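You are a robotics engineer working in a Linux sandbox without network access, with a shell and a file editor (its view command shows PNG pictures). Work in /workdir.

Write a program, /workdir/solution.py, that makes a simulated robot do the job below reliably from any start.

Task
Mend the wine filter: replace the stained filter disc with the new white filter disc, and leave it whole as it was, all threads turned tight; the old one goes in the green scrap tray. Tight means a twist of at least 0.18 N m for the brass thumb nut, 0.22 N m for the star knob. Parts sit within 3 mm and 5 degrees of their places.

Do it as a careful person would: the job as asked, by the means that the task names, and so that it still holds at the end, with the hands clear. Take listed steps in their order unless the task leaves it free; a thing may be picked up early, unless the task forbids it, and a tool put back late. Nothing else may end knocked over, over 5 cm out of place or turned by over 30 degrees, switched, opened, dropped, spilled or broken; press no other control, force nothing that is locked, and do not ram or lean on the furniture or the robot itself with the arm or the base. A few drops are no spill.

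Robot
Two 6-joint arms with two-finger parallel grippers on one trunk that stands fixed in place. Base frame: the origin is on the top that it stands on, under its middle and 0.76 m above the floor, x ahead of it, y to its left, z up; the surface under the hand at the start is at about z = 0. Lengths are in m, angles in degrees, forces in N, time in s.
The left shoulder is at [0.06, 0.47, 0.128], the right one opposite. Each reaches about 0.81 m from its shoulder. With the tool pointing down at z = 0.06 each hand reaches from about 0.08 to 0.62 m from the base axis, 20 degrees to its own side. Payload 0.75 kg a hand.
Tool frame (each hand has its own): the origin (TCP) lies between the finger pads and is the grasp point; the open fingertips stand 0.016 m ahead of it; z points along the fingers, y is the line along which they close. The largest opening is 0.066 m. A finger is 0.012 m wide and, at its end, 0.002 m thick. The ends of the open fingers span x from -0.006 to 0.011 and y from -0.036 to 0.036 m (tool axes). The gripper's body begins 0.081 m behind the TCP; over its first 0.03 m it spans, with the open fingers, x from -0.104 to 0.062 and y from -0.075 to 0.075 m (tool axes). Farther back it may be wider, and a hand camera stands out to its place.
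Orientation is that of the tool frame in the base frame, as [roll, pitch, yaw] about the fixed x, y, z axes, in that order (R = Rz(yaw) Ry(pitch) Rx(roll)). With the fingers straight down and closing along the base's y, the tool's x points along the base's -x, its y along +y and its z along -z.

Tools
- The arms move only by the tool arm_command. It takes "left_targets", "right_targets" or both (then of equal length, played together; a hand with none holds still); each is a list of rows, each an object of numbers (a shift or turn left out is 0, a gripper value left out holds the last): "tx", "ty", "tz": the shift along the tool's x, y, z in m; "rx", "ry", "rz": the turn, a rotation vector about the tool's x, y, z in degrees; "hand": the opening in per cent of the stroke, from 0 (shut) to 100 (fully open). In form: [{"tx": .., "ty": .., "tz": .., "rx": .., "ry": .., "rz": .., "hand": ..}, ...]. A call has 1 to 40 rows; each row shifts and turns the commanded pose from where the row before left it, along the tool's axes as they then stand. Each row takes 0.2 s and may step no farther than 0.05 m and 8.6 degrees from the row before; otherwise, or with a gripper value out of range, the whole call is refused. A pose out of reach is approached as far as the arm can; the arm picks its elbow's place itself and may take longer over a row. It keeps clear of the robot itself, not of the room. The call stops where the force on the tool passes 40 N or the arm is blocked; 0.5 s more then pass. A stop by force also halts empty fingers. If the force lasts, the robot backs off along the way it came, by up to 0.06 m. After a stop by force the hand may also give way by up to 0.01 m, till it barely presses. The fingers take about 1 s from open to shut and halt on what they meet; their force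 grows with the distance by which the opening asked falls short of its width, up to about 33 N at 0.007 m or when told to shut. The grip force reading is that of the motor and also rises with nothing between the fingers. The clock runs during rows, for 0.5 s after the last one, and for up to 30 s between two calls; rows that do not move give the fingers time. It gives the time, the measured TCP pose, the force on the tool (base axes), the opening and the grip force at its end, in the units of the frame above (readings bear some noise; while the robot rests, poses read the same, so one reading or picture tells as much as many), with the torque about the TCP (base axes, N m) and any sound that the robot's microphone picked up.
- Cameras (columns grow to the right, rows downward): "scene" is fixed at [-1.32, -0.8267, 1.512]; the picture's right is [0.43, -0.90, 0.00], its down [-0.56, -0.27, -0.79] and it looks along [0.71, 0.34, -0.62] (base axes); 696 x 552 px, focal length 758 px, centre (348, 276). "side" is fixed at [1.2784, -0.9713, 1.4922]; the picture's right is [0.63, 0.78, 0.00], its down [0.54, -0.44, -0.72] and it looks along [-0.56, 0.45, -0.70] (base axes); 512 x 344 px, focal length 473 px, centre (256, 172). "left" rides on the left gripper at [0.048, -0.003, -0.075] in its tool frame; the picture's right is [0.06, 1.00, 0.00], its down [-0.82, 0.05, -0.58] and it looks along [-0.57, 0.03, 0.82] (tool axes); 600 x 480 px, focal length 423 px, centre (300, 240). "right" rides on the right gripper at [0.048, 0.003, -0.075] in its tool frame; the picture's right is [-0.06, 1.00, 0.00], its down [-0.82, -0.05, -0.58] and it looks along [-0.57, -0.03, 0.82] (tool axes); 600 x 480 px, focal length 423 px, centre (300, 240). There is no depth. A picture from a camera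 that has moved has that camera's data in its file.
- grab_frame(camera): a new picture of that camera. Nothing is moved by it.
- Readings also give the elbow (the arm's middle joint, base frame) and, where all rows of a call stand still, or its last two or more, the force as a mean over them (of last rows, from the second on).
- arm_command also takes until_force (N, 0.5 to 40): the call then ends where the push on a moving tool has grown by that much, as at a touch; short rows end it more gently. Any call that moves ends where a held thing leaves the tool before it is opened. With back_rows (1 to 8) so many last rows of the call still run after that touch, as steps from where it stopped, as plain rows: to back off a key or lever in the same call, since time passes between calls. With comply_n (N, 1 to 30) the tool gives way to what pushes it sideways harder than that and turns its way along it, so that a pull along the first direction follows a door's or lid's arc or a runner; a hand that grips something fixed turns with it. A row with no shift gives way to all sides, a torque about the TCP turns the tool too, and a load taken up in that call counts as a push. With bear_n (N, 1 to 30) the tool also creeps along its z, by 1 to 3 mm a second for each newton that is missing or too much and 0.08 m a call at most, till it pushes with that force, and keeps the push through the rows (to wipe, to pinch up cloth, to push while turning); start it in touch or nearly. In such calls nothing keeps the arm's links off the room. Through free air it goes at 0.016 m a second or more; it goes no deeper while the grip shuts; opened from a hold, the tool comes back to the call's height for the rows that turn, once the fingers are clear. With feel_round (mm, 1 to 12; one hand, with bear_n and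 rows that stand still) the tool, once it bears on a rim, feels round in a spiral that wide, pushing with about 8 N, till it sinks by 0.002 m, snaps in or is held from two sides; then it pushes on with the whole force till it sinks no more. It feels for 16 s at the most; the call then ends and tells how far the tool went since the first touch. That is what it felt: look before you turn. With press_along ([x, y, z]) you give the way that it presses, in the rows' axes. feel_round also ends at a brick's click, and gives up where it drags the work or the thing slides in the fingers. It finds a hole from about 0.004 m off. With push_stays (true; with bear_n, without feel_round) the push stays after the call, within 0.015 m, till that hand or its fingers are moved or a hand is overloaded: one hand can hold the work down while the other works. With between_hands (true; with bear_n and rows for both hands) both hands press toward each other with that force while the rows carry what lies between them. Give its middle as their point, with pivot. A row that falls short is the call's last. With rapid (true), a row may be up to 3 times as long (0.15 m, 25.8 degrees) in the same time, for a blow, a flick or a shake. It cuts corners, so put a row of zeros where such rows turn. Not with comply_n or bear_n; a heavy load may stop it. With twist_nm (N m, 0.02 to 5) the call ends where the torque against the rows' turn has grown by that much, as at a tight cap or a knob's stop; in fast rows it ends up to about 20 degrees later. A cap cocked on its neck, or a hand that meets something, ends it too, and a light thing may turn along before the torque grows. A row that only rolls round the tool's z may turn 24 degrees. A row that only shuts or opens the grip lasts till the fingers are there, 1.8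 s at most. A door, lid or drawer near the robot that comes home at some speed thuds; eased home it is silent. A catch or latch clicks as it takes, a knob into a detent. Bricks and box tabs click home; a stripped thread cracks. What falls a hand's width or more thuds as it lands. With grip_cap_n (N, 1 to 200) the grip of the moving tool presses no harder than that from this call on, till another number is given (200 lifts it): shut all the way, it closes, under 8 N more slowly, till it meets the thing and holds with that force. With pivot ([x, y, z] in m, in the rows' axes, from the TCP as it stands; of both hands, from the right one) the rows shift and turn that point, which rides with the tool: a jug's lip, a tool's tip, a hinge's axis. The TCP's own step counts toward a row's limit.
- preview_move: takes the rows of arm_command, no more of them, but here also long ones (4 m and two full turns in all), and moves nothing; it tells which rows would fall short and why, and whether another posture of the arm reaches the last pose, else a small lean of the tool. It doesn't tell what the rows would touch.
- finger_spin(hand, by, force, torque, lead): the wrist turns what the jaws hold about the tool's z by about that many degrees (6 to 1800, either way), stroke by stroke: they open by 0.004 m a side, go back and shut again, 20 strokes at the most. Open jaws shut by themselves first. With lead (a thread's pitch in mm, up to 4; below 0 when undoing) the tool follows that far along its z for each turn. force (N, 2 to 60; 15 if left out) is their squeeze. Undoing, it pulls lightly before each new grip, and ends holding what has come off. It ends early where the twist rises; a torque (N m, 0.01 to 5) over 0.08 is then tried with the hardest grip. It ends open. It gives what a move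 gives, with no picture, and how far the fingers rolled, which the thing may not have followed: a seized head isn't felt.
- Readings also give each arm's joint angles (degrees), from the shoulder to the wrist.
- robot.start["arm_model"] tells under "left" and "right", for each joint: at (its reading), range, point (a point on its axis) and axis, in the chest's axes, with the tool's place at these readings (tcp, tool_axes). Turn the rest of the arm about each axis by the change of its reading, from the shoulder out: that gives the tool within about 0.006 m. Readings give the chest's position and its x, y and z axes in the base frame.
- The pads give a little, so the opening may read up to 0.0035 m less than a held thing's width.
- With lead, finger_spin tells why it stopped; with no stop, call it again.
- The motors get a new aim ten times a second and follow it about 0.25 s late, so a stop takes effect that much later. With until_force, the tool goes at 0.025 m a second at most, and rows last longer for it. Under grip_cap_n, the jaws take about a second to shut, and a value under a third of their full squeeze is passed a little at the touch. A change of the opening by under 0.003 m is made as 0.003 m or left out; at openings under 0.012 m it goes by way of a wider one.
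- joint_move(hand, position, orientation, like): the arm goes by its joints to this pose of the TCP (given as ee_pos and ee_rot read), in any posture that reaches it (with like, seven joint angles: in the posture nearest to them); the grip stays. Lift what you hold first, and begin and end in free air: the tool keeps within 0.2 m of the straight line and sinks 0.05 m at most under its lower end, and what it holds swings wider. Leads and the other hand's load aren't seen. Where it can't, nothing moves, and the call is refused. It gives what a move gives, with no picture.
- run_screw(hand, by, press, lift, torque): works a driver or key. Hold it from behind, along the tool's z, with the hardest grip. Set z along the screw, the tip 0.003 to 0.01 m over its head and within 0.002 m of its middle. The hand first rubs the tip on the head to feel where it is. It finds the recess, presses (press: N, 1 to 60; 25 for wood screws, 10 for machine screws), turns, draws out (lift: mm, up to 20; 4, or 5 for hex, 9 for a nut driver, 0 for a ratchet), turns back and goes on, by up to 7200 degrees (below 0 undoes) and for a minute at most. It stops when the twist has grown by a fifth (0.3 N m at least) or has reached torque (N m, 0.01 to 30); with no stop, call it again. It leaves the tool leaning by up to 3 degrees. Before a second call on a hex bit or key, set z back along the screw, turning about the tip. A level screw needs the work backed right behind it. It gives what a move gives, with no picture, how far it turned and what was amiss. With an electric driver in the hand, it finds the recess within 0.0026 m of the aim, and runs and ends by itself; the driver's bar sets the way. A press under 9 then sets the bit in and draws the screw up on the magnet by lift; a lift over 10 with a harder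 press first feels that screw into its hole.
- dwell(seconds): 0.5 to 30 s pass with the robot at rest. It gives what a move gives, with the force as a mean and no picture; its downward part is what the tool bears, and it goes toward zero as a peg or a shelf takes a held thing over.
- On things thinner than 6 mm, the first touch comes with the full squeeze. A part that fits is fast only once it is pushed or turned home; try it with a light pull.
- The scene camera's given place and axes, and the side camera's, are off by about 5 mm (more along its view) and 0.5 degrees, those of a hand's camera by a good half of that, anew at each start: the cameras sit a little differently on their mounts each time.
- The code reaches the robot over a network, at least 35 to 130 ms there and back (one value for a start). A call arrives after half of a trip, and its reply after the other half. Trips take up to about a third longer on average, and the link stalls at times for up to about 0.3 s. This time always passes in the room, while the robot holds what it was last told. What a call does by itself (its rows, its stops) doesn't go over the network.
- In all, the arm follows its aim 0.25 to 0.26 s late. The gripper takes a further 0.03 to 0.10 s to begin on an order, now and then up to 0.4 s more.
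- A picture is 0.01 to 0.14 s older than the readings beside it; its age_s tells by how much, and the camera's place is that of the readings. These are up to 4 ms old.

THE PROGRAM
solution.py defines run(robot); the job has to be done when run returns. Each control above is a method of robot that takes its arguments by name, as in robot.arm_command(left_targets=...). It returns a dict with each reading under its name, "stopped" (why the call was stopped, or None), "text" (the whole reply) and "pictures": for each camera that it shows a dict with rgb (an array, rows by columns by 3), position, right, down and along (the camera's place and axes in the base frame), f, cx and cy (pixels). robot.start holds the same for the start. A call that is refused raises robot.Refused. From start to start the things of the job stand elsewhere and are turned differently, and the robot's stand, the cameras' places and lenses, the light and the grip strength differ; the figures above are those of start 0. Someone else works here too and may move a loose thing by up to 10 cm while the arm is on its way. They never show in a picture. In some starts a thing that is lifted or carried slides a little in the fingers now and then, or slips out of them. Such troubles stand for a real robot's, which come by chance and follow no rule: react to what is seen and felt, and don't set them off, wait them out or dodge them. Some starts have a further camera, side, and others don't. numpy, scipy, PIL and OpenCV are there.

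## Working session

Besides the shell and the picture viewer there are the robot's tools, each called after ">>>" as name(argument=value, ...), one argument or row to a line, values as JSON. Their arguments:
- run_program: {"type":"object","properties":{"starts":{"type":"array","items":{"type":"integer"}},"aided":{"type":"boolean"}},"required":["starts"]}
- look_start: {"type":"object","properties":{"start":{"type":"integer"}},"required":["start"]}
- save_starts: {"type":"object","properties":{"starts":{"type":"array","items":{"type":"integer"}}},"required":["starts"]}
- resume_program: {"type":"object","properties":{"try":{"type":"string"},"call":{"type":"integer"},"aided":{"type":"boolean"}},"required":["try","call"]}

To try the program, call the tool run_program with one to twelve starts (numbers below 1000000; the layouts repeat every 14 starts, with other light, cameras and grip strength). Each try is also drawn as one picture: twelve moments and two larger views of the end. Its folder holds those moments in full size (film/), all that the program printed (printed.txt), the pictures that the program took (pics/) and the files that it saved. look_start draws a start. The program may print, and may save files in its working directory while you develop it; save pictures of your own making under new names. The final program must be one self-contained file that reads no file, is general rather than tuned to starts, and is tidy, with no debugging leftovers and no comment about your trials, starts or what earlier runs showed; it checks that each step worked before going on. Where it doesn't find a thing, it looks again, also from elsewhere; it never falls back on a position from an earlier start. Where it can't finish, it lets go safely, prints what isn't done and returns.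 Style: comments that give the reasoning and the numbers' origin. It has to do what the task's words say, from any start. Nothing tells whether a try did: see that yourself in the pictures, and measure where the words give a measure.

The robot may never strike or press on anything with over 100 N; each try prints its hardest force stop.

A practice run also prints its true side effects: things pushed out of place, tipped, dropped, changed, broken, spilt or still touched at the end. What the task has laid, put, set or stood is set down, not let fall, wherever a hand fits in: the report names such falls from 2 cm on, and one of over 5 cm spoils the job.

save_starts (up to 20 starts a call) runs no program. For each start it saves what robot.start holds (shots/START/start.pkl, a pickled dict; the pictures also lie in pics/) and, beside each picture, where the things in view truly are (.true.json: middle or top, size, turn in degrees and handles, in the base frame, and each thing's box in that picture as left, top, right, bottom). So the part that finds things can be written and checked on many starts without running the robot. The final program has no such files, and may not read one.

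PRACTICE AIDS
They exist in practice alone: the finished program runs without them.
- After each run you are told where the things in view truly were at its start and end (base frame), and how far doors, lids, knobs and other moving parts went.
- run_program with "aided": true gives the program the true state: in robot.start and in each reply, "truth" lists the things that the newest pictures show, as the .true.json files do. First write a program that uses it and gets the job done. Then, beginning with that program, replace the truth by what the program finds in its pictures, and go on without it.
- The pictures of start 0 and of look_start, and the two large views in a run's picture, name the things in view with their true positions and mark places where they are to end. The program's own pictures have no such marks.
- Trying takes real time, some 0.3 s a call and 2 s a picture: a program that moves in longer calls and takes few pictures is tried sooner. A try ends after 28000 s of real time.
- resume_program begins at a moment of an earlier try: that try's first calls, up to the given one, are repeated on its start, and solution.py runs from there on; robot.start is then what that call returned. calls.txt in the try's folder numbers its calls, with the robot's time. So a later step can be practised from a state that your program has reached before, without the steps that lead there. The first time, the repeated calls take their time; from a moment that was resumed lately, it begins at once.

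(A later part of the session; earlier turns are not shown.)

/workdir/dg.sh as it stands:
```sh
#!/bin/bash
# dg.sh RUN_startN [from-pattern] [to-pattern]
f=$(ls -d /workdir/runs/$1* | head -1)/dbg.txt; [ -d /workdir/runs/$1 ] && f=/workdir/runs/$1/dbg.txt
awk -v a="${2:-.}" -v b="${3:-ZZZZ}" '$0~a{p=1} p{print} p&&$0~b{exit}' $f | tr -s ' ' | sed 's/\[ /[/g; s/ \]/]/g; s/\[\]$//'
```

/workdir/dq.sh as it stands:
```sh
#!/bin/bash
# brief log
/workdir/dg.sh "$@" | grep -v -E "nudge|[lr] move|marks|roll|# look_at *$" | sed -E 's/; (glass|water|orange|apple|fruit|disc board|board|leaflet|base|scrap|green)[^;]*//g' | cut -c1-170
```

>>> run_program(
  starts=[14,19,22,24,25,26,27],
  aided=true,
)

```text
start 14: the program ran to its end; ended at 1110 s after 791 calls; force stops 0; side effects: none; picture: runs/040_start14/film.png
truly, at the start (base frame, m): white filter disc middle [0.145, 0.043, 0.048], turned -90.0 degrees; white filter disc middle [0.17, 0.258, 0.028], turned -90.0 degrees; filter dome middle [0.145, 0.043, 0.078], turned -90.0 degrees; star knob middle [0.145, 0.043, 0.14], turned -90.0 degrees; stained filter disc middle [0.145, 0.043, 0.076], turned -90.0 degrees; green scrap tray top [0.219, -0.211, 0.004], turned -92.0 degrees; disc board middle [0.17, 0.258, 0.015], turned -90.0 degrees; glass middle [0.465, 0.227, 0.045], turned -171.0 degrees; scrap tray middle [0.219, -0.211, 0.014], turned -92.0 degrees; wine filter base middle [0.145, 0.043, 0.067], turned -90.0 degrees; water carafe middle [0.51, 0.328, 0.105], turned 180.0 degrees; wine filter leaflet middle [0.45, -0.38, 0.133], turned -88.0 degrees; orange middle [0.42, 0.513, 0.038], turned -178.0 degrees; fruit bowl middle [0.455, 0.503, 0.036], turned 180.0 degrees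; apple middle [0.492, 0.504, 0.037], turned -179.0 degrees
truly, at the end (base frame, m): white filter disc middle [0.145, 0.043, 0.048], turned -90.0 degrees; white filter disc middle [0.145, 0.042, 0.076], turned -102.0 degrees; filter dome middle [0.146, 0.043, 0.078], turned -91.0 degrees; brass thumb nut middle [0.145, 0.043, 0.097], turned -4.0 degrees; star knob middle [0.145, 0.043, 0.139], turned 11.0 degrees; stained filter disc middle [0.22, -0.206, 0.018], turned -110.0 degrees; green scrap tray top [0.22, -0.211, 0.004], turned -92.0 degrees; wine filter leaflet middle [0.45, -0.38, 0.133], turned -88.0 degrees; orange middle [0.42, 0.513, 0.038], turned -178.0 degrees; water carafe middle [0.51, 0.328, 0.105], turned 180.0 degrees; fruit bowl middle [0.455, 0.503, 0.036], turned 180.0 degrees; apple middle [0.492, 0.504, 0.037], turned -179.0 degrees; disc board middle [0.17, 0.258, 0.015], turned -90.0 degrees; scrap tray middle [0.22, -0.211, 0.014], turned -92.0 degrees; glass middle [0.465, 0.227, 0.045], turned -171.0 degrees
Trying again: the thumb nut wasn't gripped
The filter is mended.

start 19: the program ran to its end; ended at 993 s after 728 calls; force stops 0; side effects: none; picture: runs/040_start19/film.png
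truly, at the start (base frame, m): white filter disc middle [0.245, -0.007, 0.048], turned -90.0 degrees; white filter disc middle [0.27, 0.208, 0.028], turned -90.0 degrees; filter dome middle [0.245, -0.007, 0.078], turned -90.0 degrees; brass thumb nut middle [0.245, -0.007, 0.097], turned -90.0 degrees; star knob middle [0.245, -0.007, 0.14], turned -90.0 degrees; stained filter disc middle [0.245, -0.007, 0.076], turned -90.0 degrees; green scrap tray top [0.296, -0.219, 0.004], turned -93.0 degrees; wine filter base middle [0.245, -0.007, 0.067], turned -90.0 degrees; disc board middle [0.27, 0.208, 0.015], turned -90.0 degrees; scrap tray middle [0.296, -0.219, 0.014], turned -93.0 degrees; glass middle [0.591, 0.125, 0.045], turned -175.0 degrees; water carafe middle [0.61, 0.278, 0.105], turned 180.0 degrees
truly, at the end (base frame, m): white filter disc middle [0.245, -0.008, 0.048], turned -91.0 degrees; white filter disc middle [0.245, -0.007, 0.076], turned -110.0 degrees; filter dome middle [0.245, -0.006, 0.078], turned -88.0 degrees; brass thumb nut middle [0.245, -0.007, 0.097], turned 27.0 degrees; star knob middle [0.245, -0.007, 0.139], turned 21.0 degrees; stained filter disc middle [0.302, -0.214, 0.018], turned -113.0 degrees; green scrap tray top [0.296, -0.219, 0.004], turned -93.0 degrees; wine filter leaflet middle [0.538, -0.439, 0.133], turned -89.0 degrees; scrap tray middle [0.296, -0.219, 0.014], turned -93.0 degrees; orange middle [0.52, 0.463, 0.038], turned -178.0 degrees; disc board middle [0.27, 0.207, 0.015], turned -90.0 degrees; fruit bowl middle [0.555, 0.453, 0.036], turned 180.0 degrees; apple middle [0.592, 0.454, 0.037], turned -179.0 degrees; water carafe middle [0.61, 0.278, 0.105], turned 180.0 degrees
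The filter is mended.

start 22: the program ran to its end; ended at 982 s after 723 calls; force stops 0; side effects: none; picture: runs/040_start22/film.png
truly, at the start (base frame, m): white filter disc middle [0.245, -0.007, 0.048], turned -90.0 degrees; white filter disc middle [0.27, 0.208, 0.028], turned -90.0 degrees; filter dome middle [0.245, -0.007, 0.078], turned -90.0 degrees; brass thumb nut middle [0.245, -0.007, 0.097], turned -90.0 degrees; star knob middle [0.245, -0.007, 0.14], turned -90.0 degrees; stained filter disc middle [0.245, -0.007, 0.076], turned -90.0 degrees; green scrap tray top [0.304, -0.253, 0.004], turned -75.0 degrees; wine filter base middle [0.245, -0.007, 0.067], turned -90.0 degrees; scrap tray middle [0.304, -0.253, 0.014], turned -75.0 degrees; disc board middle [0.27, 0.208, 0.015], turned -90.0 degrees; wine filter leaflet middle [0.559, -0.429, 0.133], turned -91.0 degrees; glass middle [0.601, 0.155, 0.045], turned -169.0 degrees; water carafe middle [0.61, 0.278, 0.105], turned 180.0 degrees
truly, at the end (base frame, m): white filter disc middle [0.246, -0.007, 0.048], turned -90.0 degrees; white filter disc middle [0.246, -0.005, 0.076], turned -108.0 degrees; filter dome middle [0.246, -0.007, 0.078], turned -88.0 degrees; brass thumb nut middle [0.246, -0.006, 0.097], turned 27.0 degrees; star knob middle [0.246, -0.006, 0.139], turned 23.0 degrees; stained filter disc middle [0.31, -0.25, 0.018], turned -118.0 degrees; green scrap tray top [0.304, -0.252, 0.004], turned -75.0 degrees; scrap tray middle [0.304, -0.252, 0.014], turned -75.0 degrees; wine filter leaflet middle [0.559, -0.429, 0.133], turned -91.0 degrees; orange middle [0.52, 0.463, 0.038], turned -178.0 degrees; disc board middle [0.269,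 0.209, 0.015], turned -90.0 degrees; fruit bowl middle [0.555, 0.453, 0.036], turned 180.0 degrees; apple middle [0.592, 0.454, 0.037], turned -179.0 degrees; water carafe middle [0.61, 0.278, 0.105], turned 180.0 degrees
The filter is mended.

start 24: the program ran to its end; ended at 1399 s after 996 calls; force stops 0; side effects: none; picture: runs/040_start24/film.png
truly, at the start (base frame, m): white filter disc middle [0.245, 0.043, 0.048], turned -90.0 degrees; white filter disc middle [0.27, 0.258, 0.028], turned -90.0 degrees; filter dome middle [0.245, 0.043, 0.078], turned -90.0 degrees; brass thumb nut middle [0.245, 0.043, 0.097], turned -90.0 degrees; star knob middle [0.245, 0.043, 0.14], turned -90.0 degrees; stained filter disc middle [0.245, 0.043, 0.076], turned -90.0 degrees; green scrap tray top [0.29, -0.198, 0.004], turned -85.0 degrees; wine filter base middle [0.245, 0.043, 0.067], turned -90.0 degrees; disc board middle [0.27, 0.258, 0.015], turned -90.0 degrees; scrap tray middle [0.29, -0.198, 0.014], turned -85.0 degrees; glass middle [0.572, 0.172, 0.045], turned -166.0 degrees; water carafe middle [0.61, 0.328, 0.105], turned 180.0 degrees
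truly, at the end (base frame, m): white filter disc middle [0.245, 0.044, 0.048], turned -90.0 degrees; white filter disc middle [0.246, 0.043, 0.076], turned -113.0 degrees; filter dome middle [0.246, 0.043, 0.078], turned -84.0 degrees; brass thumb nut middle [0.246, 0.044, 0.097], turned 153.0 degrees; star knob middle [0.246, 0.044, 0.139], turned 20.0 degrees; stained filter disc middle [0.293, -0.192, 0.018], turned -113.0 degrees; green scrap tray top [0.29, -0.198, 0.004], turned -85.0 degrees; wine filter leaflet middle [0.545, -0.399, 0.133], turned -88.0 degrees; disc board middle [0.269, 0.259, 0.015], turned -90.0 degrees; orange middle [0.52, 0.513, 0.038], turned -177.0 degrees; scrap tray middle [0.29, -0.198, 0.014], turned -85.0 degrees; fruit bowl middle [0.555, 0.503, 0.036], turned -180.0 degrees; water carafe middle [0.61, 0.328, 0.105], turned 180.0 degrees; apple middle [0.592, 0.504, 0.037], turned -179.0 degrees
Trying again: the thumb nut slipped from the fingers
Trying again: the thumb nut slipped from the fingers
Trying again: the thumb nut is upside down
The filter is mended.

start 25: the program ran to its end; ended at 1008 s after 758 calls; force stops 0; side effects: none; picture: runs/040_start25/film.png
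truly, at the start (base frame, m): white filter disc middle [0.245, -0.007, 0.048], turned -90.0 degrees; white filter disc middle [0.27, 0.208, 0.028], turned -90.0 degrees; filter dome middle [0.245, -0.007, 0.078], turned -90.0 degrees; brass thumb nut middle [0.245, -0.007, 0.097], turned -90.0 degrees; star knob middle [0.245, -0.007, 0.14], turned -90.0 degrees; stained filter disc middle [0.245, -0.007, 0.076], turned -90.0 degrees; green scrap tray top [0.3, -0.233, 0.004], turned -103.0 degrees; wine filter base middle [0.245, -0.007, 0.067], turned -90.0 degrees; disc board middle [0.27, 0.208, 0.015], turned -90.0 degrees; scrap tray middle [0.3, -0.233, 0.014], turned -103.0 degrees; glass middle [0.586, 0.148, 0.045], turned -140.0 degrees; water carafe middle [0.61, 0.278, 0.105], turned 180.0 degrees; wine filter leaflet middle [0.535, -0.398, 0.133], turned -90.0 degrees
truly, at the end (base frame, m): white filter disc middle [0.246, -0.008, 0.048], turned -92.0 degrees; white filter disc middle [0.245, -0.008, 0.076], turned -110.0 degrees; filter dome middle [0.244, -0.006, 0.078], turned -89.0 degrees; brass thumb nut middle [0.245, -0.007, 0.097], turned 26.0 degrees; star knob middle [0.245, -0.007, 0.139], turned 21.0 degrees; stained filter disc middle [0.308, -0.228, 0.018], turned -116.0 degrees; green scrap tray top [0.301, -0.233, 0.004], turned -103.0 degrees; wine filter leaflet middle [0.535, -0.398, 0.133], turned -90.0 degrees; scrap tray middle [0.301, -0.233, 0.014], turned -103.0 degrees; orange middle [0.52, 0.465, 0.038], turned -177.0 degrees; disc board middle [0.269, 0.209, 0.015], turned -90.0 degrees; fruit bowl middle [0.555, 0.455, 0.036], turned -180.0 degrees; apple middle [0.592, 0.456, 0.037], turned -179.0 degrees; water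 carafe middle [0.61, 0.278, 0.105], turned 180.0 degrees
The filter is mended.

start 26: the program ran to its end; ended at 1086 s after 764 calls; force stops 0; side effects: none; picture: runs/040_start26/film.png
truly, at the start (base frame, m): white filter disc middle [0.195, -0.007, 0.048], turned -90.0 degrees; white filter disc middle [0.22, 0.208, 0.028], turned -90.0 degrees; filter dome middle [0.195, -0.007, 0.078], turned -90.0 degrees; brass thumb nut middle [0.195, -0.007, 0.097], turned -90.0 degrees; star knob middle [0.195, -0.007, 0.14], turned -90.0 degrees; stained filter disc middle [0.195, -0.007, 0.076], turned -90.0 degrees; green scrap tray top [0.25, -0.226, 0.004], turned -83.0 degrees; wine filter base middle [0.195, -0.007, 0.067], turned -90.0 degrees; scrap tray middle [0.25, -0.226, 0.014], turned -83.0 degrees; disc board middle [0.22, 0.208, 0.015], turned -90.0 degrees; glass middle [0.564, 0.172, 0.045], turned -177.0 degrees; water carafe middle [0.56, 0.278, 0.105], turned 180.0 degrees; wine filter leaflet middle [0.503, -0.405, 0.133], turned -89.0 degrees
truly, at the end (base frame, m): white filter disc middle [0.194, -0.007, 0.048], turned -90.0 degrees; white filter disc middle [0.196, -0.007, 0.076], turned -106.0 degrees; filter dome middle [0.195, -0.008, 0.078], turned -89.0 degrees; brass thumb nut middle [0.195, -0.007, 0.097], turned 23.0 degrees; star knob middle [0.195, -0.007, 0.139], turned 15.0 degrees; stained filter disc middle [0.25, -0.22, 0.018], turned -113.0 degrees; green scrap tray top [0.25, -0.226, 0.004], turned -83.0 degrees; wine filter leaflet middle [0.503, -0.405, 0.133], turned -89.0 degrees; orange middle [0.47, 0.463, 0.038], turned -178.0 degrees; scrap tray middle [0.25, -0.226, 0.014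], turned -83.0 degrees; fruit bowl middle [0.505, 0.453, 0.036], turned 180.0 degrees; disc board middle [0.219, 0.209, 0.015], turned -90.0 degrees; apple middle [0.542, 0.454, 0.037], turned -179.0 degrees; water carafe middle [0.56, 0.278, 0.105], turned 180.0 degrees
The filter is mended.

start 27: the program ran to its end; ended at 1061 s after 762 calls; force stops 0; side effects: none; picture: runs/040_start27/film.png
truly, at the start (base frame, m): white filter disc middle [0.245, -0.007, 0.048], turned -90.0 degrees; white filter disc middle [0.27, 0.208, 0.028], turned -90.0 degrees; filter dome middle [0.245, -0.007, 0.078], turned -90.0 degrees; brass thumb nut middle [0.245, -0.007, 0.097], turned -90.0 degrees; star knob middle [0.245, -0.007, 0.14], turned -90.0 degrees; stained filter disc middle [0.245, -0.007, 0.076], turned -90.0 degrees; green scrap tray top [0.31, -0.251, 0.004], turned -85.0 degrees; wine filter base middle [0.245, -0.007, 0.067], turned -90.0 degrees; disc board middle [0.27, 0.208, 0.015], turned -90.0 degrees; scrap tray middle [0.31, -0.251, 0.014], turned -85.0 degrees; glass middle [0.576, 0.135, 0.045], turned 173.0 degrees; water carafe middle [0.61, 0.278, 0.105], turned 180.0 degrees
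truly, at the end (base frame, m): white filter disc middle [0.245, -0.008, 0.048], turned -91.0 degrees; white filter disc middle [0.245, -0.007, 0.076], turned -110.0 degrees; filter dome middle [0.246, -0.007, 0.078], turned -89.0 degrees; brass thumb nut middle [0.245, -0.007, 0.097], turned 28.0 degrees; star knob middle [0.245, -0.007, 0.139], turned 18.0 degrees; stained filter disc middle [0.315, -0.249, 0.018], turned -118.0 degrees; green scrap tray top [0.31, -0.251, 0.004], turned -85.0 degrees; wine filter leaflet middle [0.55, -0.396, 0.133], turned -90.0 degrees; scrap tray middle [0.31, -0.251, 0.014], turned -85.0 degrees; orange middle [0.52, 0.463, 0.038], turned -178.0 degrees; disc board middle [0.27, 0.207, 0.015], turned -90.0 degrees; fruit bowl middle [0.555, 0.453, 0.036], turned 180.0 degrees; apple middle [0.592, 0.454, 0.037], turned -179.0 degrees; water carafe middle [0.61, 0.278, 0.105], turned 180.0 degrees
The filter is mended.
```

```bash
cd /workdir; grep -E "EVENT|AGAIN|FAILED|SEEK|STAND|inspect|TIGHT|UNSET|fitted" runs/040*/dbg.txt | grep -v "twist" | sed 's/runs.040_//; s/.dbg.txt//' | cut -c1-220
```

```text
start14:380 525 fitted new disc [-0.4 -1.1 -1. ]
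start14:394 542 AGAIN the thumb nut wasn't gripped
start14:400 549 SEEK thumb nut
start14:412 568   inspect thumb nut [([399.9, 268.3, 7.7], 2, 0.78), ([399.9, 268.2, 7.7], 179, 0.75), ([399.8, 268.3, 7.8], 178, 0.74)]
start14:412 568 STAND UP thumb nut [399.7 268.2  15.2] 2
start14:482 660 fitted thumb nut [-0.3 -0.9 -0.2]
start14:594 833 TIGHT 0.58 [0.14, 0.11, 0.12, 0.18, 0.18]
start14:633 876 fitted dome [ 0.9 -0.2 -0.5]
start14:674 921 fitted star knob [-0.3 -0.5 -0.2]
start14:783 1098 TIGHT 0.57 [0.17, 0.16, 0.14, 0.09, 0.13]
start19:400 534 fitted new disc [-1.1 -0.3  0.3]
start19:432 570 fitted thumb nut [-0.5 -0.5  0.9]
start19:549 745 TIGHT 0.45 [0.13, 0.16, 0.14, 0.18, 0.13]
start19:582 781 fitted dome [-0.7  0.7  0.8]
start19:618 821 fitted star knob [-0.8 -0.2  1.6]
start19:719 981 TIGHT 0.5 [0.15, 0.14, 0.17, 0.14, 0.14, 0.14]
start22:400 532 fitted new disc [ 0.3  0.1 -0.1]
start22:438 575 fitted thumb nut [-0.2 -1.6  1.9]
start22:550 743 TIGHT 0.44 [0.12, 0.08, 0.13, 0.13, 0.14]
start22:582 777 fitted dome [ 1.  -0.3  0.4]
start22:613 812 fitted star knob [0.  0.2 1. ]
start22:714 970 TIGHT 0.51 [0.13, 0.11, 0.13, 0.12, 0.09, 0.13]
start24:292 415 EVENT ['stopped in row 2 (left hand): the held thing left the tool; the commanded pose is now the measured one']
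start24:292 415 AGAIN the thumb nut slipped from the fingers
start24:293 416 EVENT ['stopped in row 2 (left hand): the held thing left the tool; the commanded pose is now the measured one']
start24:296 421 SEEK thumb nut
start24:307 438   inspect thumb nut [([247.2, 45.2, 108.4], 5, 0.69), ([247.1, 45.2, 108.3], 175, 0.68), ([247.2, 45.2, 108.3], 175, 0.68)]
start24:307 438 STAND UP thumb nut [246.6  45.5 115.8] 5
start24:437 604 fitted new disc [ 0.5 -0.5 -1. ]
start24:459 630 EVENT ['stopped in row 5 (left hand): the held thing left the tool; the commanded pose is now the measured one']
start24:459 630 AGAIN the thumb nut slipped from the fingers
start24:463 636 SEEK thumb nut
start24:474 654   inspect thumb nut [([488.5, 238.1, 8.1], 4, 0.81), ([488.4, 238.1, 8.1], 176, 0.8), ([488.5, 238.1, 8.1], 3, 0.78)]
start24:474 654 STAND UP thumb nut [488.  238.1  15.6] 4
start24:543 742 fitted thumb nut [-0.5  0.1 -7.9]
start24:543 742 AGAIN the thumb nut is upside down
start24:561 765 SEEK thumb nut
start24:572 783   inspect thumb nut [([427.4, 225.1, 7.8], 176, 0.82), ([427.3, 224.9, 8.0], 2, 0.8), ([427.4, 225.0, 7.8], 177, 0.8)]
start24:572 783 STAND UP thumb nut [427.9 225.1   0.3] 176
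start24:609 836 SEEK thumb nut
start24:620 853   inspect thumb nut [([432.4, 230.1, 15.9], 90, 0.66), ([432.5, 230.4, 15.2], 36, 0.57)]
start24:620 853 STAND UP thumb nut [431.6 222.6  16. ] 90
start24:692 949 fitted thumb nut [-0.2 -0.8  0.6]
start24:807 1130 TIGHT 0.48 [0.15, 0.11, 0.12, 0.18, 0.15]
start24:844 1171 fitted dome [ 0.7 -0.  -0.5]
start24:875 1206 fitted star knob [-0.5 -0.2  0.4]
start24:987 1386 TIGHT 0.63 [0.16, 0.13, 0.14, 0.13, 0.14]
start25:406 528 fitted new disc [-0.2 -0.3 -0.3]
start25:442 567 fitted thumb nut [ 0.1 -0.1 -0.3]
start25:561 744 TIGHT 0.47 [0.16, 0.14, 0.17, 0.18, 0.18]
start25:595 780 fitted dome [-0.3  0.6 -0. ]
start25:634 821 fitted star knob [ 0.1 -0.4 -0.2]
start25:749 997 TIGHT 0.52 [0.15, 0.14, 0.18, 0.19, 0.16]
start26:419 585 fitted new disc [ 0.4 -0.1  0.1]
start26:453 627 fitted thumb nut [-0.5 -0.4  0.7]
start26:574 814 TIGHT 0.41 [0.13, 0.14, 0.11, 0.11, 0.12]
start26:610 856 fitted dome [-0.2 -0.7  0.5]
start26:641 893 fitted star knob [-0.3 -0.   1.2]
start26:755 1074 TIGHT 0.55 [0.17, 0.13, 0.15, 0.14, 0.04]
start27:394 541 fitted new disc [ 1.  -0.5 -1.6]
start27:426 579 fitted thumb nut [ 0.7 -0.1 -1.3]
start27:556 774 TIGHT 0.47 [0.11, 0.15, 0.17, 0.18]
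start27:591 813 fitted dome [ 1.3 -0.3 -1.1]
start27:621 848 fitted star knob [-0.4  0.  -0.4]
start27:753 1048 TIGHT 0.64 [0.13, 0.21, 0.18, 0.16]
```

```bash
cd /workdir && grep -E "nut \(" runs/040_start24/dbg.txt | sed -E 's/^([0-9]+ [0-9]+) .*(nut \([^;]*).*/\1 \2/' | awk '{printf "%s | ", $0; if (NR%3==0) print ""}' | cut -c1-200; echo; ./dq.sh 040_start24 280 310
```

```text
9 12 nut (245, 43, 97) t0 y-90.0 | 206 288 nut (245, 43, 99) t0 y-128.0 | 218 307 nut (245, 43, 101) t0 y-158.0 | 
232 329 nut (245, 44, 102) t0 y173.0 | 246 350 nut (246, 44, 104) t0 y144.0 | 259 370 nut (246, 44, 105) t0 y114.0 | 
280 399 nut (246, 44, 107) t0 y84.0 | 299 426 nut (246, 44, 108) t0 y53.0 | 329 466 nut (423, 219, 49) t5 y133.0 | 
341 482 nut (424, 221, 8) t0 y132.0 | 466 640 nut (486, 237, 8) t180 y81.0 | 494 679 nut (429, 221, 47) t177 y72.0 | 
531 731 nut (244, 45, 157) t180 y40.0 | 543 742 nut (245, 44, 100) t180 y40.0 | 612 840 nut (430, 229, 15) t90 y176.0 | 
656 904 nut (427, 225, 8) t0 y-173.0 | 681 939 nut (243, 45, 155) t1 y154.0 | 692 949 nut (246, 44, 108) t0 y163.0 | 
701 968 nut (246, 44, 106) t0 y-154.0 | 713 989 nut (246, 44, 105) t0 y-124.0 | 725 1009 nut (246, 44, 103) t0 y-94.0 | 
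737 1031 nut (246, 44, 102) t0 y-64.0 | 750 1052 nut (246, 44, 100) t0 y-34.0 | 781 1096 nut (246, 44, 98) t0 y-4.0 | 
812 1136 nut (246, 44, 97) t0 y153.0 | 

25 34 find new disc [271.4 259.2 42.4] d [-0.2 -0.1 0.2] share 0.98 [-0. -0.2]
25 34 cal [271.5 259. 42.3] 0.2 [0.3 -0.1 -0.1 -0.7 -0.9 1.1]
28 41 find new disc [271.8 259.1 42.4] d [0.3 0.1 0.1] share 0.99 [-0.2 -0.]
28 41 cal [271.7 259.1 42.2] 0.1 [0.3 0. -0.2 -0.7 -0.9 1.1]
30 43 find new disc [271.8 258.9 42.2] d [0.1 -0.2 -0.] share 0.99 [-0.1 -0.1]
30 43 cal [271.9 259.2 42.3] 0.1 [0.2 0. -0.2 -0.7 -0.9 1.1]
34 49 # lookouts 
34 49 find star knob [246.8 43.7 152.1] d [93.1 105.4 -1.2] share 0.73 [0. -0.]
36 52 # hover star knob 
36 52 find star knob [246.9 44.3 153.4] d [0.1 0.6 1.3] share 0.88 [0. 0.]
39 55 # hover star knob 
39 55 find star knob [246.5 44.2 152.8] d [-0.4 -0.2 -0.5] share 0.93 [0. 0.]
39 55 PICK star knob
45 61 # seize star knob 
45 61 find star knob [246.7 44.2 153.2] d [0.2 0.1 0.4] share 0.88 [-0. -0.]
51 67 ready [0.1 -0.1 0.1]
52 69 grip 0.0387 [247.3 43.7 146.7]
56 76 blocked at [247. 43.8 147.5]
61 85 # seize star knob knob (245, 43, 141) t0 y-129.0
61 85 find star knob [246.9 43.9 154.5] d [0.2 -0.3 0.2] share 0.81 [0. -0.]
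66 90 ready [-0.2 0.3 0.3]
67 92 grip 0.0385 [247.4 43.7 148.]
71 100 blocked at [246.8 43.6 149.1]
76 107 # seize star knob knob (245, 43, 142) t0 y-159.0
76 107 find star knob [246.7 44. 155.6] d [-0.2 0. -0.1] share 0.83 [-0. -0.]
80 112 ready [-0.1 0.1 0.6]
81 113 grip 0.0387 [247. 43.9 147.6]
85 120 blocked at [246.8 43.7 148.2]
90 128 # seize star knob knob (245, 43, 143) t0 y171.0
90 128 find star knob [247.1 43.9 157.] d [0.4 -0.1 0.3] share 0.75 [0. -0.]
93 131 ready [-0.4 -0.3 0.3]
94 133 grip 0.0387 [247.1 43.9 149.4]
98 141 blocked at [246.8 43.6 150.5]
103 148 # seize star knob knob (245, 43, 144) t0 y141.0
103 148 find star knob [246.8 44. 157.7] d [-0.4 0.1 -0.4] share 0.74 [-0. 0.]
107 152 ready [-0.4 -0.3 0.9]
108 154 grip 0.0387 [247. 44.2 150.7]
112 162 blocked at [246.9 44.2 151.1]
117 170 # seize star knob knob (245, 43, 145) t0 y112.0
117 170 find star knob [246.7 43.8 159.2] d [-0.1 -0.2 0.3] share 0.83 [0. -0.]
121 175 ready [0.2 0.1 -0.4]
122 176 grip 0.0385 [247.1 44. 152.6]
126 184 blocked at [246.9 43.7 153.2]
131 192 # seize star knob knob (245, 43, 146) t0 y81.0
131 192 find star knob [246.6 44.1 159.9] d [-0.1 0.4 -0.4] share 0.75 [-0. 0.]
133 194 ready [-0.2 -0. -0.9]
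134 196 grip 0.0385 [246.5 44.7 153.6]
139 205 OFF after 7
139 205 PUT star knob [389.8 126.8 0.3]
141 208 # in_hand star knob knob (388, 124, 55) t1 y61.0
141 208 find star knob [390.1 124.6 69.5] d [0.2 -1. 1.3] share 0.74 [0.7 -1.6]
141 208 held star knob [1.2 0.2 -7.4] slid [1. 0.2 -1.3] [1.4 0.1] share 0.74 0.0385
147 215 blocked at [391.4 125.4 20.4]
147 215 down at [1.8 -2.6 0.5]
152 220 # hover star knob knob (390, 123, 14) t0 y60.0
152 220 find star knob [391.6 125. 26.6] d [0. 0.7 -0.6] share 0.88 [0. 0.]
156 226 # hover dome 
156 226 find dome [246.9 44.4 125.8] d [0.3 0.3 -0.4] share 0.92 [0. -0.]
156 226 PICK dome
161 231 # seize dome 
161 231 find dome [247. 44.5 125.7] d [0.1 0.1 -0.1] share 0.89 [0. -0.]
165 235 ready [0.6 -0.2 -0.5]
166 237 grip 0.0351 [246.6 44.9 129.]
169 240 PUT dome [102.9 165.2 0.3]
171 244 # in_hand dome dome (101, 164, 91) t1 y-105.0
171 244 find dome [102.6 166.1 138.7] d [-0.1 0.4 1.7] share 0.82 [-0.2 -0.1]
171 244 held dome [-0.2 0.1 3.1] slid [0.4 -0.1 -1.7] [-0.4 -0.1] share 0.82 0.0351
177 250 blocked at [103. 165.4 99.]
177 250 down at [0.2 -0. -0.4]
182 255 # hover dome dome (101, 163, 48) t0 y-100.0
182 255 find dome [102.8 164.6 96.] d [-0.4 -0.6 -0.3] share 0.79 [0. -0.]
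186 262 # hover thumb nut 
186 262 find thumb nut [246.9 43.9 106.] d [-0.1 -0.6 0.7] share 0.72 [-0. 0.]
186 262 PICK thumb nut
190 265 # seize thumb nut 
190 265 find thumb nut [246.9 44.1 104.8] d [0.1 0.1 -1.1] share 0.77 [0. -0.]
196 271 ready [-0.3 0.5 0.1]
197 273 grip 0.0289 [246.8 43.8 110.7]
201 280 blocked at [246.9 43.8 112.]
206 288 # seize thumb nut nut (245, 43, 99) t0 y-128.0
206 288 find thumb nut [246.9 44.2 106.2] d [0. 0.1 -0.2] share 0.81 [-0. -0.]
208 290 ready [0.3 0.7 0.5]
209 291 grip 0.0286 [246.8 44.1 108.3]
213 299 blocked at [247.1 44.4 109.6]
218 307 # seize thumb nut nut (245, 43, 101) t0 y-158.0
218 307 find thumb nut [247.1 44.3 107.9] d [0.2 0.1 0.1] share 0.81 [-0. 0.]
```

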